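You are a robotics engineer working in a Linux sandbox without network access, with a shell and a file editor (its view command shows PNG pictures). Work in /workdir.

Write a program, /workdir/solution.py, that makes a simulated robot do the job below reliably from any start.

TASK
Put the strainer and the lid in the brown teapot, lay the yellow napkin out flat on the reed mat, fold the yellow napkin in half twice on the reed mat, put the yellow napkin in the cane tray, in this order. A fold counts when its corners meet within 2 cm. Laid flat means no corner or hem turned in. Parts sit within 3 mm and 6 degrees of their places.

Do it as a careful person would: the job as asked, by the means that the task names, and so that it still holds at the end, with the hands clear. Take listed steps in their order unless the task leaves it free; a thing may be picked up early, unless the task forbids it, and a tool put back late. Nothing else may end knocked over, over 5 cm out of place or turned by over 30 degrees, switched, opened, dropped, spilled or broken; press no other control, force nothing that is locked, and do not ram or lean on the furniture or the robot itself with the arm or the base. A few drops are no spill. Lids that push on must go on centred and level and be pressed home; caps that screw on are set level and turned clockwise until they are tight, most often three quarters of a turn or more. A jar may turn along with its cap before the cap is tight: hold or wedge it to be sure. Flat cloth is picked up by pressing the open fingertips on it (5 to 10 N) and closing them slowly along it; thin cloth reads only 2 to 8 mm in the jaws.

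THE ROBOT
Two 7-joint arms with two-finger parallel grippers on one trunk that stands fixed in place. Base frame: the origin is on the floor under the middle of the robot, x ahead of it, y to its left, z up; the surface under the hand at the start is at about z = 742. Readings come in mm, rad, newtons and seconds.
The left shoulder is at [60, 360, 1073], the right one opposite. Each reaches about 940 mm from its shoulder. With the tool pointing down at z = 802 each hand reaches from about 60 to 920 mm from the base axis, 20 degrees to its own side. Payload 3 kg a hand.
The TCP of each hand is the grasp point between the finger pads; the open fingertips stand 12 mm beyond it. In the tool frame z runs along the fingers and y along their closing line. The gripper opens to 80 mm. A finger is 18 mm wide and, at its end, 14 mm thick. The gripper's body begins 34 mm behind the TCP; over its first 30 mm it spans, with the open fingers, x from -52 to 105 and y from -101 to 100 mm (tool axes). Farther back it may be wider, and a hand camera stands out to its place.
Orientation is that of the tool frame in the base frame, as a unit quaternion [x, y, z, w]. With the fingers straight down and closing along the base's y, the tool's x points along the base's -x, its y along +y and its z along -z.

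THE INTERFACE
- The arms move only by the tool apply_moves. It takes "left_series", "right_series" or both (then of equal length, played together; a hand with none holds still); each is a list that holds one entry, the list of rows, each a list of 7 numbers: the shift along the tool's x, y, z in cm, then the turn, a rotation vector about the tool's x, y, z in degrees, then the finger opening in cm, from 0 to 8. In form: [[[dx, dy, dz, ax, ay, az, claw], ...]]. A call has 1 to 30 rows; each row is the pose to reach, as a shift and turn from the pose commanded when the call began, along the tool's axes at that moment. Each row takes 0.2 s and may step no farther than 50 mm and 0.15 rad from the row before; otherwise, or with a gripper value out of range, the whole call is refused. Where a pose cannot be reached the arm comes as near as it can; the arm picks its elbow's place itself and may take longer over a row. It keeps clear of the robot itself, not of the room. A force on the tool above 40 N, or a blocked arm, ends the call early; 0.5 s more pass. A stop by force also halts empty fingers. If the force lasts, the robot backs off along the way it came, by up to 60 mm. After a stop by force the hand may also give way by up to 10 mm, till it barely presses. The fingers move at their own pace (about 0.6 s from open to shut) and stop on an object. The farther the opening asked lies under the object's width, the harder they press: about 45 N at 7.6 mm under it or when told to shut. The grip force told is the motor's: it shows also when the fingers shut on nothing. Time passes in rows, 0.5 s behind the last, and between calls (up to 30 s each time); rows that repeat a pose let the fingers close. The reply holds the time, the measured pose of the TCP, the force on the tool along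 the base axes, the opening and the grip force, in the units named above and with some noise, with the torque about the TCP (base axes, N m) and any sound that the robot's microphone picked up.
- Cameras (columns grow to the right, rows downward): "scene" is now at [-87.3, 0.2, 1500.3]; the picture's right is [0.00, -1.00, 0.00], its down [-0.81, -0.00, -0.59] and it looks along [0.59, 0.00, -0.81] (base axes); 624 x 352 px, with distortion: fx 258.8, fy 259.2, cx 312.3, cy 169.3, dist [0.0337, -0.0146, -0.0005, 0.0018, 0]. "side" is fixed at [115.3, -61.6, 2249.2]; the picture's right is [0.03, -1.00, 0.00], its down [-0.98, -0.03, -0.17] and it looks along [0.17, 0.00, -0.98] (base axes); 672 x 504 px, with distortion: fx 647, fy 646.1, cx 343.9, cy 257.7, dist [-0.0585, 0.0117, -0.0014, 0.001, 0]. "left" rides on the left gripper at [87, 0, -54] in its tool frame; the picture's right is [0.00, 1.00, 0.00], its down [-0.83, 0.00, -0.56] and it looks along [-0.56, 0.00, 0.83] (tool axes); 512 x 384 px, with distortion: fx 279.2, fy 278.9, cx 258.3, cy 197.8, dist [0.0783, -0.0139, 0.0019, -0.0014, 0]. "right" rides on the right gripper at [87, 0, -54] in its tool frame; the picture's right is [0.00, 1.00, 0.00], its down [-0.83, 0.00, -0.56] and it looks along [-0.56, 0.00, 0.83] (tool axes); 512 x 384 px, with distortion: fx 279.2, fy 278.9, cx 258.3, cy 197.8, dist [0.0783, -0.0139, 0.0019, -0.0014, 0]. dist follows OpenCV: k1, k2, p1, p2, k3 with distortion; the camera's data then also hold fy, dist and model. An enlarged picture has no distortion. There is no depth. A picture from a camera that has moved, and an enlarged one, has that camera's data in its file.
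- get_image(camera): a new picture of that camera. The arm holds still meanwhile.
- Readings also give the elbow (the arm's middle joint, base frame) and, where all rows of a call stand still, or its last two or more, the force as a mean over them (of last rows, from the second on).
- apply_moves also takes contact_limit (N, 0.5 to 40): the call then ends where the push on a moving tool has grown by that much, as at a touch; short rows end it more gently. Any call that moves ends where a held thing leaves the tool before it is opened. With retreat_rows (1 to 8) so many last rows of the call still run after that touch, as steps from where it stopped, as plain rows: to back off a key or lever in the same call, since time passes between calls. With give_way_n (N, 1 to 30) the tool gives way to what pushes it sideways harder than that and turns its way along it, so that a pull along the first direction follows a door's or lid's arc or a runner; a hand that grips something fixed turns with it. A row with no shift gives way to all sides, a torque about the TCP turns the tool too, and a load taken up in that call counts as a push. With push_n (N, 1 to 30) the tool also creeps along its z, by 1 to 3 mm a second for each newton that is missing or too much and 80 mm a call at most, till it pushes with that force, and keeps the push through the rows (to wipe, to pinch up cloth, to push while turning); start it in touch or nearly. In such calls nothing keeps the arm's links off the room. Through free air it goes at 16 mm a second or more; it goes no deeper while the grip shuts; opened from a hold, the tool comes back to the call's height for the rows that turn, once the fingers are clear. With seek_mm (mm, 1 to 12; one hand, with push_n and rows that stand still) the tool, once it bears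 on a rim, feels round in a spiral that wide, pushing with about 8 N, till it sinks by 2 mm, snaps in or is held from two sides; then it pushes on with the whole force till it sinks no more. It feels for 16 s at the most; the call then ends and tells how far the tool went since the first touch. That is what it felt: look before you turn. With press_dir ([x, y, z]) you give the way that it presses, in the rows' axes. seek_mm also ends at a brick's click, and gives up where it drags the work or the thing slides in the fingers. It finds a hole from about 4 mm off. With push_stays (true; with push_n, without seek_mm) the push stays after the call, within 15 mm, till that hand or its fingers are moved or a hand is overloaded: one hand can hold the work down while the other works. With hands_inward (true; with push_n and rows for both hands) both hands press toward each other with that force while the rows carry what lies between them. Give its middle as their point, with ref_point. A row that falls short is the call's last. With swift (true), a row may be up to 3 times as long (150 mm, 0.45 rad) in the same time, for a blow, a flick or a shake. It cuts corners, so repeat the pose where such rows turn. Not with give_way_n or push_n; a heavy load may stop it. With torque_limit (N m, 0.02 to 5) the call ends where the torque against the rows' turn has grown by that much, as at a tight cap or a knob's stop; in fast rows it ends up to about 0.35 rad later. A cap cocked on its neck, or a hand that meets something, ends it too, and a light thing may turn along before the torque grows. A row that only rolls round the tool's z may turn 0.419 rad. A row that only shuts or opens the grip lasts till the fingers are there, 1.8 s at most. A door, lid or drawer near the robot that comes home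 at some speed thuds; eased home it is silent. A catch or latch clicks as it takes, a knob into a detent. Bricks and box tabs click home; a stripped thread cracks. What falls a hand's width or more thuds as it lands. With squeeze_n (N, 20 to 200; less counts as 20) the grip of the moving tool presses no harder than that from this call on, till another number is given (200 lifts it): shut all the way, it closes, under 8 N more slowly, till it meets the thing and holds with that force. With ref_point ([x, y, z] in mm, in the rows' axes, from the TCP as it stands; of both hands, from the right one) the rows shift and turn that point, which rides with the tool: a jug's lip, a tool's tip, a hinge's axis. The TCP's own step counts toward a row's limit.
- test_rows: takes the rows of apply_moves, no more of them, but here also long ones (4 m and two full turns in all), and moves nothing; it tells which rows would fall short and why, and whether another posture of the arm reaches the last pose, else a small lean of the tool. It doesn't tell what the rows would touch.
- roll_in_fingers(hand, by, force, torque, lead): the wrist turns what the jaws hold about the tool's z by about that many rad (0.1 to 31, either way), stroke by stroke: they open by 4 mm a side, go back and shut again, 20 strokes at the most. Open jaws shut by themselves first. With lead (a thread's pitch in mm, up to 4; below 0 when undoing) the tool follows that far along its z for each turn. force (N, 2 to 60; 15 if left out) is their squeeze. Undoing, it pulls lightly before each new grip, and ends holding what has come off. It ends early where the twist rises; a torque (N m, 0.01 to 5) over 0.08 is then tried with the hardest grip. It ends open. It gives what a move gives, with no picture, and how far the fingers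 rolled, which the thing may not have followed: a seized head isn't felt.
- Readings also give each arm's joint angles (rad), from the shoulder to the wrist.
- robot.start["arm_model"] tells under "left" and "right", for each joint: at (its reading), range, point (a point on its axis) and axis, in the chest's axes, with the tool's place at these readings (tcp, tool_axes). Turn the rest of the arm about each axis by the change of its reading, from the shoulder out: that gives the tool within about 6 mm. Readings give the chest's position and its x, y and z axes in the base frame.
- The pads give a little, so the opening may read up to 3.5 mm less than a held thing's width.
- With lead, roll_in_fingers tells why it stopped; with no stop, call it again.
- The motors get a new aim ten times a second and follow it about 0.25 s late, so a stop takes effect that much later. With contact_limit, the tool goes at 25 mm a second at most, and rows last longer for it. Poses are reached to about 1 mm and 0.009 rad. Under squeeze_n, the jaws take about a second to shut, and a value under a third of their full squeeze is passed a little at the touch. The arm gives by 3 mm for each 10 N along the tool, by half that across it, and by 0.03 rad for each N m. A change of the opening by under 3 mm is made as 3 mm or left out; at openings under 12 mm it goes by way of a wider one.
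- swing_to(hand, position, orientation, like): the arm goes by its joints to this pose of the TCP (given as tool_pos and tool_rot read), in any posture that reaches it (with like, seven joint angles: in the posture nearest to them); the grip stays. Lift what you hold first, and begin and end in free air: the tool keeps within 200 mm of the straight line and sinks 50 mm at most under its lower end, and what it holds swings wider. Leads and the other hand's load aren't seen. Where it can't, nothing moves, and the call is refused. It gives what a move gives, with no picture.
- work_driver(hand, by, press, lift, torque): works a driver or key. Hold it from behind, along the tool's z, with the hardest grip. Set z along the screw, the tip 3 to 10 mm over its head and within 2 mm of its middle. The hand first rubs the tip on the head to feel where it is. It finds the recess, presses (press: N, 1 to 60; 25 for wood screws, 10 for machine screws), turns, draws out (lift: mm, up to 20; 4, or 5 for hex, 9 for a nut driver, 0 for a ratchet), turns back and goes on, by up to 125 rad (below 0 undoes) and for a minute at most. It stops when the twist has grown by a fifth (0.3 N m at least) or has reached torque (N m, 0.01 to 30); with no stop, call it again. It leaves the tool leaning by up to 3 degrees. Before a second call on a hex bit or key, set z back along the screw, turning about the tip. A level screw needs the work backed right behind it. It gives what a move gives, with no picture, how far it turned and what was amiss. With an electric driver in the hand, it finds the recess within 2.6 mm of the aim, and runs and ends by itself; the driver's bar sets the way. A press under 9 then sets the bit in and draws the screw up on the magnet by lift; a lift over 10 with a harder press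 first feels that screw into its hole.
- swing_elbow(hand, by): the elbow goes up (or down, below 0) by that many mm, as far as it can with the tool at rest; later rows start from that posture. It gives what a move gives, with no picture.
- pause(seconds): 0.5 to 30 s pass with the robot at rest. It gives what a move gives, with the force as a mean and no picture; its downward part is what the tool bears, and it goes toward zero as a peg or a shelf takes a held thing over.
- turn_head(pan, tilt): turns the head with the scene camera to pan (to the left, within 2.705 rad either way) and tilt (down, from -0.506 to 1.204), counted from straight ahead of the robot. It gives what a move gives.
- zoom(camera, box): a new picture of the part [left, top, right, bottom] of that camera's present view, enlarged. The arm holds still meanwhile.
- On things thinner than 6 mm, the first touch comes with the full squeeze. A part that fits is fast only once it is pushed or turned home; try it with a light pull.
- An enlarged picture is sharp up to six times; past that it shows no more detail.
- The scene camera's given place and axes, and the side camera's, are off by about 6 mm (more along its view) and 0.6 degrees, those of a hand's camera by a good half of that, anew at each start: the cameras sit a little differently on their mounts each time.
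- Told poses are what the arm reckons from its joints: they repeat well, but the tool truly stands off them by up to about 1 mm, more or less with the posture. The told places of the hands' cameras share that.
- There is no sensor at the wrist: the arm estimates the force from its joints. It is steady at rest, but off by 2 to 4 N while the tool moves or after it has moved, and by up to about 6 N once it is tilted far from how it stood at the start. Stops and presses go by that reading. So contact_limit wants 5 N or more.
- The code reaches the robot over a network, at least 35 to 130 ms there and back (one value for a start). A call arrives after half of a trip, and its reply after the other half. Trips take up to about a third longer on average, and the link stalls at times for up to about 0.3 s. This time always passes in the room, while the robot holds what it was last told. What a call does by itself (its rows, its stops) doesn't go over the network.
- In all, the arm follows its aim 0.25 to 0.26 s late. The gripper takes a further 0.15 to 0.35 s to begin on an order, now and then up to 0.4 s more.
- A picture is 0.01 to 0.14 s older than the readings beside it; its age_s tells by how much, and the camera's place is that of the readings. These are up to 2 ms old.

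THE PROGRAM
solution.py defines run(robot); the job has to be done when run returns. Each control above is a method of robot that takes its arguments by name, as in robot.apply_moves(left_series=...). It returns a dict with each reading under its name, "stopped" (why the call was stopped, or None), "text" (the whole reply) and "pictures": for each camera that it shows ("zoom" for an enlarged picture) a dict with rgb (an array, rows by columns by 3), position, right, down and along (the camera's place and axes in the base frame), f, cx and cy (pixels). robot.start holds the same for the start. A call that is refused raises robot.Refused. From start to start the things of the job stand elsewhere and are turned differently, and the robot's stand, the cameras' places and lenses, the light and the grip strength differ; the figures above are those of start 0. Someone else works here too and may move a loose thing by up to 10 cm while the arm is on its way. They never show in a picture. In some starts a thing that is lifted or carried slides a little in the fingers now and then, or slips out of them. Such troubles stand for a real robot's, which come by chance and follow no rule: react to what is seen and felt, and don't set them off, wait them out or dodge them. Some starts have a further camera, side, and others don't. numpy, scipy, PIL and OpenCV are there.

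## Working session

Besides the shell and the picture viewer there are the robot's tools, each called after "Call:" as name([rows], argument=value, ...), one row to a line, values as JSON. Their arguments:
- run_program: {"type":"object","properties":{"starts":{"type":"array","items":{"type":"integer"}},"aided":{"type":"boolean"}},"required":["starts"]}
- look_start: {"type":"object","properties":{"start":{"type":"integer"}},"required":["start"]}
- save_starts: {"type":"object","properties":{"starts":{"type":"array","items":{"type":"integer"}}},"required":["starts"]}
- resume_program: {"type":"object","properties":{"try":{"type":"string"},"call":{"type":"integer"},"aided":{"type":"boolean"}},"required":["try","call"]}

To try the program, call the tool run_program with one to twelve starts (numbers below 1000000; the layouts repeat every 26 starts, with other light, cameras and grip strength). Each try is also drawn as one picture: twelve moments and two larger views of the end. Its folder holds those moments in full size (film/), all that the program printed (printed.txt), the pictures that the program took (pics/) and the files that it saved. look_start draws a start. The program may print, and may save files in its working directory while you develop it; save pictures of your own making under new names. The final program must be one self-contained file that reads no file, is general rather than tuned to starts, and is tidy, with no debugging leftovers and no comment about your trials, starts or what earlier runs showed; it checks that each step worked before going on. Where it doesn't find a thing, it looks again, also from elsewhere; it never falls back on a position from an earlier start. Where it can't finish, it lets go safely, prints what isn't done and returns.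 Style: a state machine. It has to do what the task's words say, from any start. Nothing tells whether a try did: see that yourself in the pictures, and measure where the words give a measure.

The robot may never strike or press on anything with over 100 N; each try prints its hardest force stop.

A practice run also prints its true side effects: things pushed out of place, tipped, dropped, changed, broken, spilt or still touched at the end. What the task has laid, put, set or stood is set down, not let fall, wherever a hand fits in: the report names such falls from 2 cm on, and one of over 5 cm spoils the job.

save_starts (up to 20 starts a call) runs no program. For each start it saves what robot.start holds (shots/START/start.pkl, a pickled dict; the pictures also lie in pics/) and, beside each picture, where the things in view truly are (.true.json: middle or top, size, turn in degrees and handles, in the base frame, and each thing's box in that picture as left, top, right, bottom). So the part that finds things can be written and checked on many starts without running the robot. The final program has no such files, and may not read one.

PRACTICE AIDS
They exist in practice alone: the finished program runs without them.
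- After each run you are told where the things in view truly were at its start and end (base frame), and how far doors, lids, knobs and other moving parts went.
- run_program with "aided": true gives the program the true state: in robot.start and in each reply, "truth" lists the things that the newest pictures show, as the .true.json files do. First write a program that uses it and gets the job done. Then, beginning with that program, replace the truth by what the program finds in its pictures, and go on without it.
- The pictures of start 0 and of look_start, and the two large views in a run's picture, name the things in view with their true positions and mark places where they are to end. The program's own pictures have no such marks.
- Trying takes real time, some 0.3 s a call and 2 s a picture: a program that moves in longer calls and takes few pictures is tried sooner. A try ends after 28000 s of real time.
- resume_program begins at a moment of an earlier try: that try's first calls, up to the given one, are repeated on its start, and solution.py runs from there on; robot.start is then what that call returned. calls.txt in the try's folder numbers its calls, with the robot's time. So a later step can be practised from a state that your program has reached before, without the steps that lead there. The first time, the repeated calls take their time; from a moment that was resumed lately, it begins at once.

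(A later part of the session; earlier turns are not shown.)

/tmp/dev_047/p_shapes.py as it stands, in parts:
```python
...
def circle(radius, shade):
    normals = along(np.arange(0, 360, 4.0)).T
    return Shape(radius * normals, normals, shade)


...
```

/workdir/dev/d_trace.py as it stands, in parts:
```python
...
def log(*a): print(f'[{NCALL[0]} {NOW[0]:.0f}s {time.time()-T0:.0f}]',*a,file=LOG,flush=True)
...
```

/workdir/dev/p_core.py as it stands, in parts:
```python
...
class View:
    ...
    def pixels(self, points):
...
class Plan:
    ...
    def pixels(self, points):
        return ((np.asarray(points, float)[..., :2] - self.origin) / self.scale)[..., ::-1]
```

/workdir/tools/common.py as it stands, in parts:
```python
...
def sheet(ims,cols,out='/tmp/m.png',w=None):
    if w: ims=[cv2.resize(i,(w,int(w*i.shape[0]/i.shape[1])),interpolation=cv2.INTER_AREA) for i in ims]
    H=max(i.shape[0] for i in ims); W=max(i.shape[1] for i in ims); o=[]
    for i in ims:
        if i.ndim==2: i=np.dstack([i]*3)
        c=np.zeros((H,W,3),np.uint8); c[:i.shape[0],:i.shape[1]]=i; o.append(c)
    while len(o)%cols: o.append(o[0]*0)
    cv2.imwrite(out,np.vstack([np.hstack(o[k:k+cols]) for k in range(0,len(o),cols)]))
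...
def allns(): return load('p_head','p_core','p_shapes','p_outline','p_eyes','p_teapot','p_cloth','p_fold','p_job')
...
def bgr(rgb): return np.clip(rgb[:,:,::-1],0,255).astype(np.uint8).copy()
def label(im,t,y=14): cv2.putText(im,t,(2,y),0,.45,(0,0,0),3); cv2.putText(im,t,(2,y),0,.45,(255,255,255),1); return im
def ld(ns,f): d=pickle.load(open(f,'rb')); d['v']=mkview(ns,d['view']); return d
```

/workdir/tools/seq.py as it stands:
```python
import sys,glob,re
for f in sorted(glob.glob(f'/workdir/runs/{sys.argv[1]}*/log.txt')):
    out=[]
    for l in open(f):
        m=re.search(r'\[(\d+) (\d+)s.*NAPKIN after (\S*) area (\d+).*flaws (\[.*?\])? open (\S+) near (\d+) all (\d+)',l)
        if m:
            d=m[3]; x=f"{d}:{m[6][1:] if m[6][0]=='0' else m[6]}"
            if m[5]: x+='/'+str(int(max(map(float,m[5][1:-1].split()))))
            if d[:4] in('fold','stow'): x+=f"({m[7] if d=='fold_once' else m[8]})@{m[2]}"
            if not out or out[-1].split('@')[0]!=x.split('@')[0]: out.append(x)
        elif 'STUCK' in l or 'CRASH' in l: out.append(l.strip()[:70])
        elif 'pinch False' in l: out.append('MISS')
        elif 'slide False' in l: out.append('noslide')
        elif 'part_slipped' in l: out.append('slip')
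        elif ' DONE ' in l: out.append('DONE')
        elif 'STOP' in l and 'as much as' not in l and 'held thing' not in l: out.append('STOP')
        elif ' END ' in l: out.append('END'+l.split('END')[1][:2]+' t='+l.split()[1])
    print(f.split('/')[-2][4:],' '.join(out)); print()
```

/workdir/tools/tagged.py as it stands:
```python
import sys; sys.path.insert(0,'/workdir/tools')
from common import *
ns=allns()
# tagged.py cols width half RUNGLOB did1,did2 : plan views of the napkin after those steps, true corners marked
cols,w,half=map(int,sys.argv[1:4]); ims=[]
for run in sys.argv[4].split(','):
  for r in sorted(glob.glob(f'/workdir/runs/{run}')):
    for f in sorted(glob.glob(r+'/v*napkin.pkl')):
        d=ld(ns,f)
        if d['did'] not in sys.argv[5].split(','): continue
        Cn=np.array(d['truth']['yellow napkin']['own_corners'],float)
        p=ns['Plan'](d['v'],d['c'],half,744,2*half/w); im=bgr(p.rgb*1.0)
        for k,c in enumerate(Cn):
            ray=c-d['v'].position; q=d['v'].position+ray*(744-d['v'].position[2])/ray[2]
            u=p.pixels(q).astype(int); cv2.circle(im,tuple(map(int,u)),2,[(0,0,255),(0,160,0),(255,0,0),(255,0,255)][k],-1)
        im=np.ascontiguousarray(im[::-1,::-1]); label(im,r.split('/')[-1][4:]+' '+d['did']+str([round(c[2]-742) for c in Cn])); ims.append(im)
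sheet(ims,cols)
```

Call:
run_program(starts=[104,106,108,109,112,116,117,119,120,124,127,129], aided=true)

```text
start 104: the program ran to its end; ended at 464 s after 225 calls; force stops 0; side effects: none; picture: runs/053_start104/film.png
truly, at the start (base frame, mm): teapot strainer middle [595.0, 253.0, 768.0], turned -26.0 degrees; brown teapot lid middle [694.0, 322.0, 756.0], turned -24.0 degrees; yellow napkin middle [403.0, 375.0, 759.0], its own corners [[319.0, 367.0, 741.0], [335.0, 291.0, 741.0], [491.0, 331.0, 741.0], [369.0, 393.0, 760.0]], 21% lying open; reed mat top [465.0, -20.0, 742.0], turned 0.0 degrees; tea tray top [447.0, -370.0, 745.0], turned -90.0 degrees; brown teapot middle [570.0, -370.0, 785.0], turned -90.0 degrees; cane tray middle [447.0, -370.0, 751.0], turned -90.0 degrees
truly, at the end (base frame, mm): teapot strainer middle [571.0, -373.0, 808.0], turned -26.0 degrees; brown teapot lid middle [571.0, -373.0, 846.0], turned -28.0 degrees; yellow napkin middle [400.0, -352.0, 749.0], its own corners [[327.0, -299.0, 757.0], [336.0, -272.0, 747.0], [346.0, -266.0, 752.0], [343.0, -270.0, 749.0]], 28% lying open; reed mat top [465.0, -20.0, 742.0], turned 0.0 degrees; tea tray top [447.0, -370.0, 745.0], turned -90.0 degrees; brown teapot middle [570.0, -370.0, 785.0], turned -90.0 degrees; cane tray middle [447.0, -370.0, 751.0], turned -90.0 degrees
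Stuck the napkin lies where no hand can take it
steps 2 t 463.8

start 106: the program ran to its end; ended at 652 s after 306 calls; force stops 0; side effects: none; picture: runs/053_start106/film.png
truly, at the start (base frame, mm): teapot strainer middle [825.0, 313.0, 768.0], turned -67.0 degrees; brown teapot lid middle [873.0, 181.0, 756.0], turned 48.0 degrees; yellow napkin middle [636.0, 244.0, 759.0], its own corners [[555.0, 237.0, 741.0], [596.0, 149.0, 741.0], [758.0, 221.0, 741.0], [583.0, 259.0, 760.0]], 23% lying open; reed mat top [715.0, -120.0, 742.0], turned 0.0 degrees; tea tray top [697.0, -470.0, 745.0], turned -90.0 degrees; cane tray middle [697.0, -470.0, 751.0], turned -90.0 degrees; brown teapot middle [820.0, -470.0, 785.0], turned -90.0 degrees
truly, at the end (base frame, mm): teapot strainer middle [820.0, -473.0, 808.0], turned -66.0 degrees; brown teapot lid middle [820.0, -473.0, 846.0], turned 48.0 degrees; yellow napkin middle [669.0, -104.0, 747.0], its own corners [[525.0, -242.0, 745.0], [546.0, 43.0, 748.0], [812.0, 8.0, 743.0], [724.0, -158.0, 743.0]], 76% lying open; reed mat top [715.0, -120.0, 742.0], turned 0.0 degrees; tea tray top [697.0, -470.0, 745.0], turned -90.0 degrees; cane tray middle [697.0, -470.0, 751.0], turned -90.0 degrees; brown teapot middle [820.0, -470.0, 785.0], turned -90.0 degrees
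steps 2 t 652.4

start 108: the program ran to its end; ended at 633 s after 295 calls; force stops 0; side effects: none; picture: runs/053_start108/film.png
truly, at the start (base frame, mm): teapot strainer middle [833.0, 142.0, 768.0], turned -125.0 degrees; brown teapot lid middle [658.0, 359.0, 756.0], turned 4.0 degrees; yellow napkin middle [462.0, 347.0, 756.0], its own corners [[361.0, 366.0, 741.0], [413.0, 297.0, 741.0], [560.0, 298.0, 741.0], [485.0, 425.0, 747.0]], 27% lying open; reed mat top [515.0, -20.0, 742.0], turned 0.0 degrees; tea tray top [497.0, -370.0, 745.0], turned -90.0 degrees; brown teapot middle [620.0, -370.0, 785.0], turned -90.0 degrees; cane tray middle [497.0, -370.0, 751.0], turned -90.0 degrees
truly, at the end (base frame, mm): teapot strainer middle [620.0, -374.0, 808.0], turned -124.0 degrees; brown teapot lid middle [621.0, -374.0, 846.0], turned 4.0 degrees; yellow napkin middle [557.0, -7.0, 744.0], its own corners [[698.0, 139.0, 746.0], [694.0, -139.0, 748.0], [416.0, -160.0, 743.0], [414.0, 120.0, 754.0]], 91% lying open; reed mat top [515.0, -20.0, 742.0], turned 0.0 degrees; tea tray top [497.0, -370.0, 745.0], turned -90.0 degrees; brown teapot middle [620.0, -371.0, 785.0], turned -90.0 degrees; cane tray middle [497.0, -370.0, 751.0], turned -90.0 degrees
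steps 2 t 632.5

start 109: the program ran to its end; ended at 627 s after 308 calls; force stops 1, the hardest at 40 N; side effects: none; picture: runs/053_start109/film.png
truly, at the start (base frame, mm): teapot strainer middle [739.0, 324.0, 768.0], turned 4.0 degrees; brown teapot lid middle [672.0, 449.0, 756.0], turned 21.0 degrees; yellow napkin middle [452.0, 451.0, 761.0], its own corners [[372.0, 447.0, 749.0], [439.0, 372.0, 741.0], [556.0, 428.0, 741.0], [403.0, 488.0, 764.0]], 21% lying open; reed mat top [515.0, 80.0, 742.0], turned 0.0 degrees; tea tray top [497.0, -270.0, 745.0], turned -90.0 degrees; cane tray middle [497.0, -270.0, 751.0], turned -90.0 degrees; brown teapot middle [620.0, -270.0, 785.0], turned -90.0 degrees
truly, at the end (base frame, mm): teapot strainer middle [622.0, -273.0, 808.0], turned 5.0 degrees; brown teapot lid middle [621.0, -273.0, 846.0], turned 22.0 degrees; yellow napkin middle [573.0, 94.0, 748.0], its own corners [[437.0, -37.0, 758.0], [475.0, 199.0, 743.0], [674.0, 150.0, 751.0], [698.0, 6.0, 750.0]], 74% lying open; reed mat top [515.0, 80.0, 742.0], turned 0.0 degrees; tea tray top [497.0, -270.0, 745.0], turned -90.0 degrees; brown teapot middle [621.0, -270.0, 785.0], turned -90.0 degrees; cane tray middle [497.0, -270.0, 751.0], turned -90.0 degrees
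steps 2 t 626.5

start 112: the program ran to its end; ended at 638 s after 300 calls; force stops 0; side effects: none; picture: runs/053_start112/film.png
truly, at the start (base frame, mm): teapot strainer middle [732.0, 92.0, 768.0], turned 63.0 degrees; brown teapot lid middle [740.0, 213.0, 756.0], turned 169.0 degrees; yellow napkin middle [536.0, 123.0, 760.0], its own corners [[453.0, 118.0, 746.0], [526.0, 56.0, 741.0], [651.0, 123.0, 741.0], [497.0, 148.0, 768.0]], 21% lying open; reed mat top [615.0, -220.0, 742.0], turned 0.0 degrees; tea tray top [597.0, -570.0, 745.0], turned -90.0 degrees; cane tray middle [597.0, -570.0, 751.0], turned -90.0 degrees; brown teapot middle [720.0, -570.0, 785.0], turned -90.0 degrees
truly, at the end (base frame, mm): teapot strainer middle [719.0, -572.0, 808.0], turned 63.0 degrees; brown teapot lid middle [718.0, -573.0, 846.0], turned 169.0 degrees; yellow napkin middle [640.0, -175.0, 746.0], its own corners [[713.0, -316.0, 748.0], [702.0, -324.0, 743.0], [719.0, -37.0, 752.0], [705.0, -37.0, 756.0]], 48% lying open; reed mat top [615.0, -220.0, 742.0], turned 0.0 degrees; tea tray top [597.0, -570.0, 745.0], turned -90.0 degrees; brown teapot middle [720.0, -570.0, 785.0], turned -90.0 degrees; cane tray middle [597.0, -570.0, 751.0], turned -90.0 degrees
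steps 3 t 637.8

start 116: the program ran to its end; ended at 641 s after 314 calls; force stops 0; side effects: none; picture: runs/053_start116/film.png
truly, at the start (base frame, mm): teapot strainer middle [683.0, 409.0, 768.0], turned 153.0 degrees; brown teapot lid middle [635.0, 519.0, 756.0], turned 27.0 degrees; yellow napkin middle [462.0, 452.0, 760.0], its own corners [[375.0, 452.0, 741.0], [428.0, 376.0, 741.0], [565.0, 411.0, 745.0], [427.0, 477.0, 774.0]], 20% lying open; reed mat top [565.0, 80.0, 742.0], turned 0.0 degrees; tea tray top [547.0, -270.0, 745.0], turned -90.0 degrees; brown teapot middle [670.0, -270.0, 785.0], turned -90.0 degrees; cane tray middle [547.0, -270.0, 751.0], turned -90.0 degrees
truly, at the end (base frame, mm): teapot strainer middle [670.0, -273.0, 808.0], turned 155.0 degrees; brown teapot lid middle [669.0, -273.0, 846.0], turned 27.0 degrees; yellow napkin middle [556.0, 309.0, 749.0], its own corners [[642.0, 316.0, 741.0], [618.0, 273.0, 743.0], [623.0, 331.0, 746.0], [640.0, 339.0, 756.0]], 28% lying open; reed mat top [565.0, 80.0, 742.0], turned 0.0 degrees; tea tray top [547.0, -270.0, 745.0], turned -90.0 degrees; brown teapot middle [670.0, -270.0, 785.0], turned -90.0 degrees; cane tray middle [547.0, -270.0, 751.0], turned -90.0 degrees
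steps 2 t 641.0

start 117: the program ran to its end; ended at 632 s after 328 calls; force stops 0; side effects: none; picture: runs/053_start117/film.png
truly, at the start (base frame, mm): teapot strainer middle [784.0, 21.0, 768.0], turned 58.0 degrees; brown teapot lid middle [871.0, 86.0, 756.0], turned -89.0 degrees; yellow napkin middle [630.0, 91.0, 761.0], its own corners [[549.0, 79.0, 744.0], [629.0, 21.0, 741.0], [742.0, 91.0, 741.0], [584.0, 123.0, 755.0]], 21% lying open; reed mat top [665.0, -270.0, 742.0], turned 0.0 degrees; tea tray top [647.0, -620.0, 745.0], turned -90.0 degrees
truly, at the end (base frame, mm): teapot strainer middle [770.0, -624.0, 808.0], turned 120.0 degrees; brown teapot lid middle [770.0, -625.0, 846.0], turned -86.0 degrees; yellow napkin middle [628.0, -220.0, 745.0], its own corners [[780.0, -351.0, 746.0], [541.0, -306.0, 743.0], [514.0, -85.0, 754.0], [744.0, -97.0, 745.0]], 87% lying open; reed mat top [665.0, -270.0, 742.0], turned 0.0 degrees; tea tray top [647.0, -620.0, 745.0], turned -90.0 degrees; cane tray middle [647.0, -620.0, 751.0], turned -90.0 degrees; brown teapot middle [770.0, -620.0, 785.0], turned -90.0 degrees; small oil dish middle [712.0, 800.0, 751.0], turned -90.0 degrees
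steps 2 t 632.0

start 119: the program ran to its end; ended at 641 s after 311 calls; force stops 0; side effects: none; picture: runs/053_start119/film.png
truly, at the start (base frame, mm): teapot strainer middle [894.0, 250.0, 768.0], turned -127.0 degrees; brown teapot lid middle [786.0, 396.0, 756.0], turned 27.0 degrees; yellow napkin middle [539.0, 369.0, 760.0], its own corners [[458.0, 358.0, 743.0], [535.0, 302.0, 741.0], [657.0, 359.0, 741.0], [482.0, 436.0, 783.0]], 23% lying open; reed mat top [615.0, 30.0, 742.0], turned 0.0 degrees; tea tray top [597.0, -320.0, 745.0], turned -90.0 degrees; brown teapot middle [720.0, -320.0, 785.0], turned -90.0 degrees; cane tray middle [597.0, -320.0, 751.0], turned -90.0 degrees
truly, at the end (base frame, mm): teapot strainer middle [719.0, -323.0, 808.0], turned -127.0 degrees; brown teapot lid middle [718.0, -323.0, 846.0], turned 27.0 degrees; yellow napkin middle [678.0, 55.0, 746.0], its own corners [[772.0, 65.0, 744.0], [770.0, 75.0, 743.0], [769.0, 82.0, 751.0], [780.0, 68.0, 747.0]], 27% lying open; reed mat top [615.0, 30.0, 742.0], turned 0.0 degrees; tea tray top [597.0, -320.0, 745.0], turned -90.0 degrees; cane tray middle [597.0, -320.0, 751.0], turned -90.0 degrees; brown teapot middle [720.0, -320.0, 785.0], turned -90.0 degrees
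steps 3 t 641.4

start 120: the program ran to its end; ended at 639 s after 317 calls; force stops 0; side effects: none; picture: runs/053_start120/film.png
truly, at the start (base frame, mm): teapot strainer middle [662.0, 177.0, 768.0], turned 173.0 degrees; brown teapot lid middle [601.0, 382.0, 756.0], turned 26.0 degrees; yellow napkin middle [404.0, 242.0, 757.0], its own corners [[313.0, 250.0, 741.0], [328.0, 173.0, 741.0], [507.0, 198.0, 741.0], [406.0, 322.0, 762.0]], 24% lying open; reed mat top [465.0, -70.0, 742.0], turned 0.0 degrees; tea tray top [447.0, -420.0, 745.0], turned -90.0 degrees; brown teapot middle [570.0, -420.0, 785.0], turned -90.0 degrees; cane tray middle [447.0, -420.0, 751.0], turned -90.0 degrees
truly, at the end (base frame, mm): teapot strainer middle [570.0, -422.0, 808.0], turned 174.0 degrees; brown teapot lid middle [569.0, -423.0, 846.0], turned 26.0 degrees; yellow napkin middle [501.0, 53.0, 751.0], its own corners [[496.0, 202.0, 741.0], [545.0, 70.0, 753.0], [478.0, -83.0, 743.0], [466.0, 14.0, 748.0]], 33% lying open; reed mat top [465.0, -70.0, 742.0], turned 0.0 degrees; tea tray top [447.0, -420.0, 745.0], turned -90.0 degrees; brown teapot middle [570.0, -420.0, 785.0], turned -90.0 degrees; cane tray middle [447.0, -420.0, 751.0], turned -90.0 degrees
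steps 2 t 638.6

start 124: the program ran to its end; ended at 627 s after 307 calls; force stops 2, the hardest at 40 N; side effects: none; picture: runs/053_start124/film.png
truly, at the start (base frame, mm): teapot strainer middle [611.0, 85.0, 768.0], turned 77.0 degrees; brown teapot lid middle [685.0, 240.0, 756.0], turned 33.0 degrees; yellow napkin middle [364.0, 175.0, 760.0], its own corners [[280.0, 174.0, 741.0], [346.0, 110.0, 741.0], [493.0, 150.0, 748.0], [318.0, 192.0, 772.0]], 26% lying open; reed mat top [465.0, -170.0, 742.0], turned 0.0 degrees; tea tray top [447.0, -520.0, 745.0], turned -90.0 degrees; brown teapot middle [570.0, -520.0, 785.0], turned -90.0 degrees; cane tray middle [447.0, -520.0, 751.0], turned -90.0 degrees
truly, at the end (base frame, mm): teapot strainer middle [571.0, -522.0, 808.0], turned 81.0 degrees; brown teapot lid middle [571.0, -522.0, 846.0], turned 32.0 degrees; yellow napkin middle [498.0, -129.0, 744.0], its own corners [[354.0, -259.0, 757.0], [395.0, -17.0, 743.0], [649.0, 9.0, 743.0], [626.0, -280.0, 743.0]], 93% lying open; reed mat top [465.0, -170.0, 742.0], turned 0.0 degrees; tea tray top [447.0, -520.0, 745.0], turned -90.0 degrees; brown teapot middle [570.0, -520.0, 785.0], turned -90.0 degrees; cane tray middle [447.0, -520.0, 751.0], turned -90.0 degrees
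steps 2 t 626.9

start 127: the program ran to its end; ended at 629 s after 316 calls; force stops 1, the hardest at 40 N; side effects: none; picture: runs/053_start127/film.png
truly, at the start (base frame, mm): teapot strainer middle [726.0, 97.0, 768.0], turned 149.0 degrees; brown teapot lid middle [822.0, 150.0, 756.0], turned 92.0 degrees; yellow napkin middle [517.0, 185.0, 761.0], its own corners [[441.0, 194.0, 741.0], [501.0, 117.0, 741.0], [632.0, 175.0, 741.0], [493.0, 278.0, 756.0]], 22% lying open; reed mat top [565.0, -170.0, 742.0], turned 0.0 degrees; tea tray top [547.0, -520.0, 745.0], turned -90.0 degrees; brown teapot middle [670.0, -520.0, 785.0], turned -90.0 degrees; cane tray middle [547.0, -520.0, 751.0], turned -90.0 degrees
truly, at the end (base frame, mm): teapot strainer middle [671.0, -523.0, 808.0], turned 152.0 degrees; brown teapot lid middle [672.0, -523.0, 846.0], turned 92.0 degrees; yellow napkin middle [563.0, -104.0, 745.0], its own corners [[422.0, -235.0, 743.0], [460.0, -6.0, 745.0], [707.0, 41.0, 747.0], [685.0, -238.0, 764.0]], 89% lying open; reed mat top [565.0, -170.0, 742.0], turned 0.0 degrees; tea tray top [547.0, -520.0, 745.0], turned -90.0 degrees; brown teapot middle [670.0, -520.0, 785.0], turned -90.0 degrees; cane tray middle [547.0, -520.0, 751.0], turned -90.0 degrees
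steps 2 t 629.0

start 129: the program ran to its end; ended at 628 s after 330 calls; force stops 0; side effects: none; picture: runs/053_start129/film.png
truly, at the start (base frame, mm): teapot strainer middle [794.0, 28.0, 768.0], turned -100.0 degrees; brown teapot lid middle [895.0, 57.0, 756.0], turned 172.0 degrees; yellow napkin middle [602.0, 105.0, 759.0], its own corners [[505.0, 102.0, 741.0], [543.0, 33.0, 741.0], [682.0, 47.0, 742.0], [584.0, 124.0, 776.0]], 23% lying open; reed mat top [665.0, -270.0, 742.0], turned 0.0 degrees; tea tray top [647.0, -620.0, 745.0], turned -90.0 degrees
truly, at the end (base frame, mm): teapot strainer middle [770.0, -622.0, 808.0], turned -101.0 degrees; brown teapot lid middle [769.0, -623.0, 846.0], turned 176.0 degrees; yellow napkin middle [513.0, -227.0, 736.0], its own corners [[422.0, -82.0, 682.0], [417.0, -342.0, 714.0], [646.0, -345.0, 765.0], [609.0, -127.0, 744.0]], 76% lying open; reed mat top [665.0, -270.0, 742.0], turned 0.0 degrees; tea tray top [647.0, -620.0, 745.0], turned -90.0 degrees; cane tray middle [647.0, -620.0, 751.0], turned -90.0 degrees; brown teapot middle [770.0, -620.0, 785.0], turned -90.0 degrees; small oil dish middle [712.0, 800.0, 751.0], turned -90.0 degrees
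steps 2 t 628.4
```

```bash
cd /workdir; python3 tools/seq.py 053 | cut -c1-520; python3 tools/stages.py 053
```

```text
start104 slip :.21 drag:.4 lay:.71 MISS lay:.75 lay:.9/11 comb6:.95/9 comb2:.95/4 iron7:.95/4 comb2:.95/4 iron2:.97/0 fold_once:.5(21)@357 turn_strip:.5 fold_again:.27(21)@424 stow:.28(38)@459 [224 461s 1373] STUCK the napkin lies where no hand can take it END 2 t=464s

start106 :.23 drag:.27 lay:.46 lay:.6 lay:.84/10 tauten:.84/11 STOP tauten:.84/10 MISS lay:.82/17 tauten:.86/17 comb7:.92/9 centre:.92/8 comb7:.95/0 centre:.96/0 centre:.95/0 fold_once:.5(9)@448 turn_strip:.51 fold_again:.26(22)@510 stow:.26(26)@543 DONE stow:.26(26)@544 drag:.43 lay:.47 lay:.54 END 2 t=652s

start108 :.27 drag:.29 lay:.33 lay:.73 lay:.93/8 iron3:.92/8 comb3:.94/5 iron6:.95/5 iron6:.95/6 comb6:.95/5 iron3:.95/-1 tauten:.96/0 fold_once:.5(19)@372 turn_strip:.5 fold_again:.26(18)@428 stow:.28(49)@466 drag:.38 lay:.79 lay:.9/20 comb2:.93/7 comb6:.95/7 iron6:.95/2 iron1:.92/2 END 2 t=632s

start109 :.21 drag:.33 MISS lay:.34 lay:.54 MISS lay:.53 STOP MISS lay:.53 lay:.52 lay:.74 lay:.9/12 comb4:.93/11 comb0:.94/-1 tauten:.98/-5 fold_once:.49(21)@395 turn_strip:.5 fold_again:.26(14)@450 stow:.26(15)@487 DONE stow:.26(15)@489 drag:.26 STOP lay:.17 drag:.39 drag:.54 END 2 t=626s

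start112 :.21 drag:.33 drag:.45 lay:.79 lay:.88/5 tauten:.91/7 iron3:.91/8 comb3:.93/3 centre:.94/4 centre:.94/3 centre:.95/2 iron0:.97/0 tauten:.98/0 fold_once:.49(16)@360 turn_strip:.5 fold_again:.26(13)@421 stow:.26(15)@452 DONE stow:.26(15)@453 drag:.29 drag:.48 lay:.9/2 tauten:.92/1 iron2:.92/1 tauten:.93/2 comb2:.94/0 END 3 t=638s

start116 :.2 drag:.24 lay:.29 drag:.33 drag:.53 lay:.62 lay:.92/13 comb0:.94/11 comb2:.95/7 iron2:.95/7 comb2:.95/8 iron0:.96/8 iron2:.96/8 iron1:.96/7 lay:.97/7 comb2:.96/6 iron2:.96/7 comb2:.96/6 iron1:.96/6 fold_once:.5(13)@467 turn_strip:.5 fold_again:.26(12)@528 stow:.25(15)@566 DONE stow:.25(15)@568 drag:.25 drag:.27 END 2 t=641s

start117 slip slip :.21 drag:.33 MISS lay:.34 lay:.53 lay:.91/21 noslide turn_round:.91/23 comb6:.97/0 tauten:.98/-6 fold_once:.49(18)@361 noslide turn_strip:.5 fold_again:.26(20)@416 stow:.26(18)@445 DONE stow:.26(18)@446 drag:.4 lay:.41 lay:.43 lay:.44 lay:.49 lay:.47 drag:.42 END 2 t=632s

start119 :.23 drag:.24 lay:.43 MISS lay:.43 MISS lay:.44 lay:.45 MISS lay:.45 drag:.32 lay:.33 lay:.6 lay:.87/38 comb6:.96/6 iron6:.95/9 comb6:.96/8 iron6:.9/11 MISS lay:.88/13 comb6:.93/7 comb2:.94/8 iron6:.91/12 comb6:.94/8 iron2:.94/8 iron6:.91/1 tauten:.94/0 fold_once:.5(17)@581 turn_strip:.5 END 3 t=641s

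start120 :.24 drag:.37 lay:.47 MISS lay:.46 lay:.88/15 tauten:.91/21 comb2:.95/5 iron7:.95/5 comb0:.95/7 iron0:.96/4 comb7:.95/5 iron2:.96/3 fold_once:.49(19)@368 turn_strip:.5 fold_again:.27(13)@428 stow:.25(12)@458 DONE stow:.25(12)@460 drag:.26 drag:.39 lay:.42 lay:.4 lay:.47 lay:.51 END 2 t=639s

start124 :.26 drag:.39 lay:.85/29 tauten:.87/31 tauten:.94/34 comb2:.96/-1 tauten:.98/-2 STOP fold_once:.97/2(284)@248 iron0:.98/-3 fold_once:.5(21)@318 turn_strip:.51 fold_again:.26(34)@376 stow:.26(32)@409 DONE stow:.26(32)@411 drag:.27 drag:.65 lay:.71 lay:.89/16 turn_round:.89/18 noslide comb7:.92/12 STOP noslide turn_round:.89/14 centre:.93/12 END 2 t=627s

start127 :.22 drag:.34 STOP lay:.49 lay:.87/31 tauten:.87/30 lay:.94/7 comb6:.96/0 fold_once:.49(18)@292 turn_strip:.5 fold_again:.26(21)@348 stow:.27(35)@380 drag:.26 drag:.28 drag:.3 MISS lay:.3 lay:.32 MISS drag:.34 drag:.45 lay:.82/18 tauten:.82/18 lay:.88/9 END 2 t=629s

start129 :.25 drag:.43 lay:.54 lay:.56 MISS lay:.56 drag:.4 lay:.72 MISS lay:.68 lay:.89/9 comb6:.94/1 iron3:.94/1 tauten:.95/2 fold_once:.48(13)@402 turn_strip:.49 fold_again:.27(202)@457 stow:.28(198)@487 drag:.27 drag:.32 lay:.5 lay:.51 lay:.89/28 END 2 t=628s

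fold_once
104 V o [2.3, 1.9] len (287,289,276,294) | R tip (0,-8,-3) drag (5,0) sw (2,3) err (1,-3,0) | L tip (1,8,-10) drag (-6,1) sw (-1,-1) err (4,-16,14)
106 V o [1.6, 1.6] len (287,287,286,275) | R tip (-0,-6,4) drag (3,-4) sw (1,-2) err (2,-0,2) | L tip (-0,14,-1) drag (-5,2) sw (-0,-2) err (-4,9,1)
108 V o [0.9, 2.5] len (289,276,289,289) | R tip (-0,-15,-12) drag (5,1) sw (-0,1) err (-16,-7,9) | L tip (-0,-4,-5) drag (-1,-2) sw (-2,-0) err (-5,-13,-1)
109 V o [2.3, 1.9] len (294,293,294,291) | R tip (0,-13,-12) drag (4,-0) sw (-3,2) err (-16,-8,11) | L tip (-1,16,-13) drag (-1,-3) sw (-0,-1) err (4,-3,9)
112 V o [1.9, 1.9] len (290,292,291,290) | R tip (-1,1,-1) drag (-2,1) sw (1,1) err (-1,14,0) | L tip (-1,10,-14) drag (1,-1) sw (-1,-2) err (-9,5,12)
112 V o [1.9, 1.9] len (287,283,290,280) | R tip (-1,-14,7) drag (-1,-5) sw (-1,-1) err (11,8,5) | L tip (-1,8,-12) drag (6,3) sw (2,-2) err (-14,-0,4)
116 V o [2.1, 2.0] len (286,295,295,271) | R tip (-0,-2,7) drag (1,-11) sw (-3,-8) err (-2,-9,-3) | L tip (-1,13,-13) drag (-3,0) sw (0,0) err (5,-8,9)
117 V o [2.2, 1.9] len (291,291,296,291) | R tip (-0,-12,-11) drag (-4,-1) sw (-2,-1) err (7,9,10) | L tip (0,11,-12) drag (1,-1) sw (1,-2) err (-11,10,11)
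119 V o [1.6, 2.0] len (285,283,280,287) | R tip (-0,-13,-12) drag (3,1) sw (0,-2) err (-14,-4,8) | L tip (0,0,4) drag (-2,-0) sw (-3,-0) err (2,-12,6)
120 V o [2.0, 1.6] len (283,291,285,287) | R tip (0,-15,-3) drag (-2,1) sw (-1,-0) err (-4,-0,-2) | L tip (-1,9,-10) drag (6,-1) sw (-1,-2) err (-15,1,11)
124 V o [2.3, 2.0] len (293,283,289,284) | R tip (-0,-15,-12) drag (-8,-5) sw (0,0) err (13,7,8) | L tip (0,10,-13) drag (7,-5) sw (1,-2) err (-14,15,5)
127 V o [1.9, 1.9] len (285,278,282,276) | R tip (0,-11,-13) drag (7,2) sw (1,-0) err (1,7,9) | L tip (-0,7,-12) drag (0,1) sw (-1,0) err (0,12,13)
129 V o [1.8, 2.1] len (285,275,286,282) | R tip (-1,-10,-11) drag (4,-2) sw (-4,-2) err (-0,6,11) | L tip (-0,-0,3) drag (5,1) sw (5,-5) err (-7,8,0)
fold_again
104 V o [2.3, 1.5] L pre (-17,-4,-14) (-2,-0,0) tips (-8,5,-13) (1,14,4) drag (5,-5) (5,-8) end (-13,5,14) (-4,10,-0) (-2,1,-0)
106 V o [1.9, 1.9] R pre (0,0,2) (-4,-1,-1) tips (0,-9,12) (-0,-12,-4) drag (-1,7) (-1,7) end (19,4,-0) (5,3,4) (-2,-0,-0)
108 V o [2.2, 8.1] L pre (-14,5,1) (-6,15,-9) tips (-0,7,-13) (1,2,-2) drag (19,-3) (21,-2) end (-8,1,1) (-11,3,1) (-4,6,-3)
109 V o [2.7, 1.5] L pre (-3,-2,-10) (-7,16,-11) tips (-2,9,-14) (-1,8,3) drag (0,-8) (-0,-1) end (-4,4,10) (3,8,2) (-4,4,-1)
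112 V o [1.9, 2.7] R pre (-15,-1,-1) (-4,-9,-12) tips (0,-10,-1) (1,-9,-6) drag (1,1) (1,-4) end (4,2,7) (-7,8,4) (-2,-2,-1)
116 V o [2.2, 9.9] L pre (-8,-5,-9) (-8,2,3) tips (-0,3,-3) (1,13,-3) drag (-4,-4) (-2,-4) end (-1,-4,7) (-2,7,3) (-5,1,0)
117 V o [1.9, 2.2] R pre (-9,7,-10) (-9,-10,-11) tips (-0,-5,-14) (-1,-20,5) drag (1,1) (-1,-3) end (-1,6,14) (9,-4,-0) (-4,-3,-0)
119 V o [2.2, 1.8] L pre (-11,-3,-6) (-4,13,-8) tips (-0,17,-3) (-0,9,6) drag (4,-4) (7,1) end (-8,9,8) (9,3,4) (-4,4,-0)
120 V o [1.6, 3.2] R pre (-1,3,-2) (-1,-15,-11) tips (-0,-10,-9) (0,-10,-5) drag (-4,6) (-5,2) end (3,-6,6) (1,-8,2) (-1,-5,-0)
124 V o [1.6, 2.0] R pre (-6,14,-9) (-15,-14,-5) tips (-0,4,-2) (2,-11,-13) drag (10,4) (10,6) end (-7,4,4) (-13,-18,-4) (-9,-8,-2)
127 V o [1.6, 2.2] R pre (-7,1,-9) (-12,1,-13) tips (0,-10,-14) (-1,-13,9) drag (4,7) (8,2) end (-6,-4,17) (3,-5,6) (-8,3,-2)
129 V o [1.8, 7.5] R pre (-6,-1,-12) (-6,-7,0) tips (-2,-13,-13) (2,-10,10) drag (-7,1) (3,4) end (-151,129,3) (-0,-4,-1) (-8,-5,-1)
```

```bash
cd /workdir; cat > tools/cz.py <<'EOF'
import sys; sys.path.insert(0,'/workdir/tools')
from common import *
ns=allns()
# cz.py cols width half RUN starts did : close plans about each cluster of true corners
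cols,w,half=map(int,sys.argv[1:4]); ims=[]
for st in sys.argv[5].split(','):
  for r in sorted(glob.glob(f'/workdir/runs/{sys.argv[4]}_start{st}')):
    seen=set()
    for f in sorted(glob.glob(r+'/v*napkin.pkl')):
        d=ld(ns,f)
        if d['did'] not in sys.argv[6].split(',') or d['did'] in seen: continue
        Cn=np.array(d['truth']['yellow napkin']['own_corners'],float); groups=[]
        if d['truth']['yellow napkin']['lies_open']>.8 and d['did'].startswith('fold'): continue
        seen.add(d['did'])
        for c in Cn[np.argsort(-Cn[:,1])]:
            if all(np.linalg.norm(c-g)>60 for g in groups): groups.append(c)
        for g in groups:
            m=Cn[np.linalg.norm(Cn-g,axis=1)<60].mean(0)[:2]; m=m+.35*half*ns['unit'](d['c']-m)
            p=ns['Plan'](d['v'],m,half,744,2*half/w); im=bgr(p.rgb*1.15)
            for k,c in enumerate(Cn):
                ray=c-d['v'].position; q=d['v'].position+ray*(744-d['v'].position[2])/ray[2]
                cv2.circle(im,tuple(map(int,p.pixels(q))),2,[(0,0,255),(0,160,0),(255,0,0),(255,0,255)][k],-1)
            im=np.ascontiguousarray(im[::-1,::-1]); label(im,st+' '+d['did'][-5:]+str([round(c[2]-742) for c in Cn if np.linalg.norm(c-g)<60])); ims.append(im)
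sheet(ims,cols)
EOF
python3 tools/cz.py 6 300 50 053 108,109,119,120,124,117 fold_once
```

```text
(no output)
```

View /tmp/m.png

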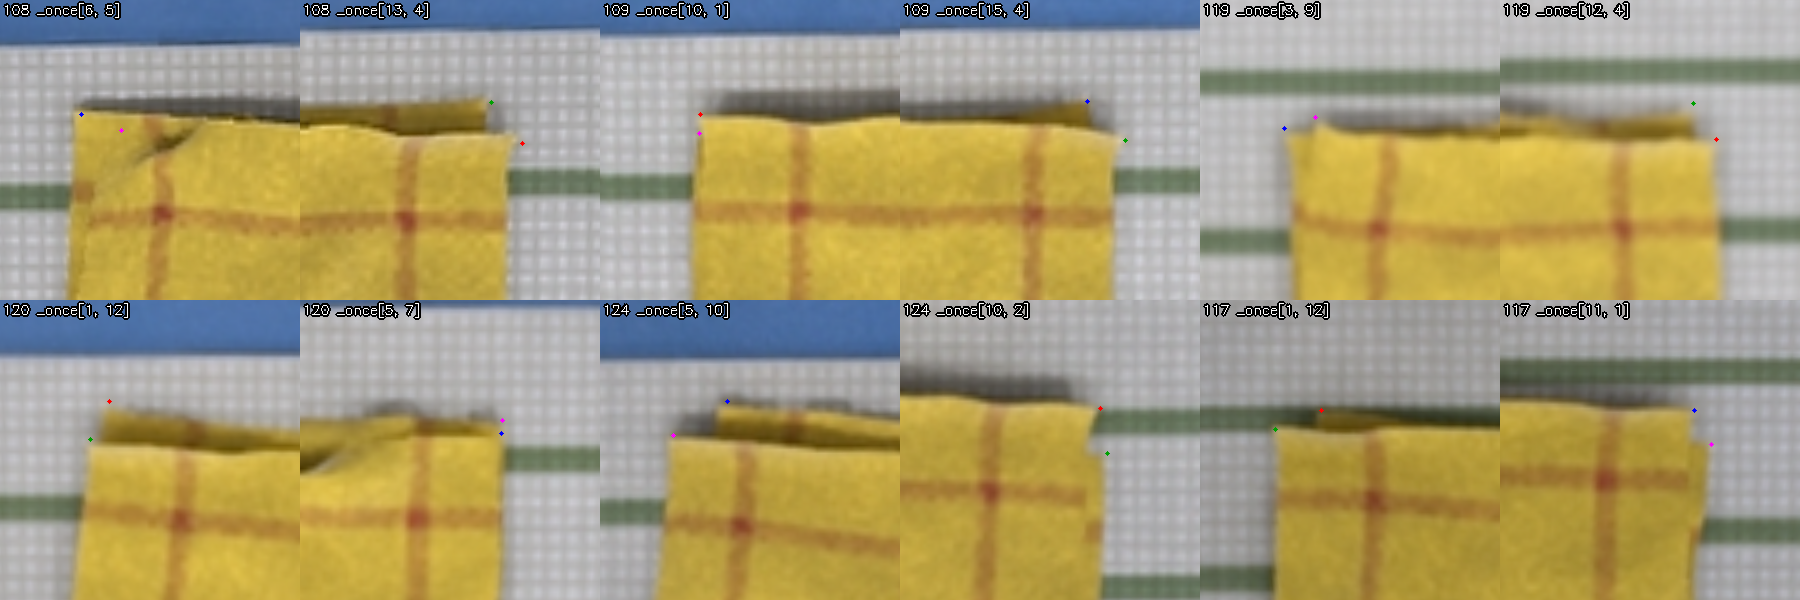

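```bash
cd /workdir; python3 tools/tagged.py 6 320 115 053_start104,053_start108,053_start127,053_start106,053_start124,053_start129 fold_again,stow; python3 - <<'EOF'
import re,json,numpy as np
np.set_printoptions(precision=0,suppress=True)
for st in (104,108,127,106,124,109,112,116,117,120):
    L=open(f'/workdir/runs/053_start{st}/log.txt').read().split('\n'); out=[]
    i=next(k for k,l in enumerate(L) if 'STATE stow' in l)
    S=[json.loads(l.split('STAGE ')[1].split(' ',1)[1]) for l in [[x for x in L[:i] if 'STAGE done' in x][-1]]+[x for x in L[i:] if 'STAGE s' in x][:2]]
    C0,C1,C2=[np.array(s['C']) for s in S]; o=np.argsort(C0[:,2]); R=np.array(S[1]['R'])
    mid=np.array(re.findall(r'fold check_fold \[(.*?)\] \[(.*?)\]','\n'.join(L[:i]))[-1][1].split(),float); d=-mid
    for C,dd in ((C0,d),(C1,d),(C2,np.array([0,1.]))):
        s=np.array([-dd[1],dd[0]]); out.append(' '.join('(%d,%d,%d)'%((C[k]-C[o[0]])[:2]@dd,(C[k]-C[o[0]])[:2]@s,C[k][2]-742) for k in o[1:]))
    print(st,' | '.join(out),S[1]['o'][1],'head',round(np.degrees(np.arctan2(d[1],d[0]))))
EOF
```

```text
104 (2,-8,1) (5,-10,2) (-8,-5,16) | (3,-7,2) (7,-9,2) (-13,-3,15) | (2,-7,7) (6,-10,10) (-27,9,15) 1.9 head -32
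108 (-3,-4,7) (-6,-2,7) (7,-12,9) | (-15,0,9) (-7,-4,8) (8,-12,9) | (-29,14,4) (-6,-7,15) (5,-16,22) 1.9 head -32
127 (15,-7,4) (10,-9,8) (1,-7,19) | (16,-6,5) (11,-8,8) (-5,-10,17) | (5,7,9) (0,7,10) (-27,-3,19) 1.6 head 37
106 (-21,-3,1) (-16,-3,2) (-14,0,5) | (-20,-5,1) (-15,-5,2) (-15,0,5) | (-10,-3,4) (-6,-3,5) (-23,-11,7) 2.6 head 37
124 (5,10,4) (23,24,7) (6,21,9) | (2,9,5) (23,24,7) (6,21,8) | (7,8,8) (20,23,13) (6,24,12) 2.3 head 37
109 (7,-7,4) (6,4,5) (0,0,13) | (6,-7,5) (4,5,5) (-1,1,14) | (5,-7,9) (2,5,8) (-4,0,19) 2.3 head -32
112 (4,4,3) (-5,10,6) (6,3,9) | (5,3,3) (-4,10,6) (6,2,9) | (4,3,6) (-7,9,10) (5,1,14) 3.4 head 37
116 (-8,1,1) (-5,7,4) (-5,-3,8) | (-8,1,2) (-6,7,4) (-6,-1,8) | (-7,5,13) (-3,9,17) (-13,8,15) 2.6 head -32
117 (13,-1,1) (9,5,2) (4,9,15) | (12,-3,1) (10,5,2) (3,7,15) | (8,-4,5) (7,5,6) (0,6,18) 3.0 head 37
120 (2,9,2) (1,-3,4) (3,-1,8) | (1,8,2) (0,-4,5) (1,-2,9) | (0,10,7) (-6,0,11) (-4,2,13) 3.4 head 37
```

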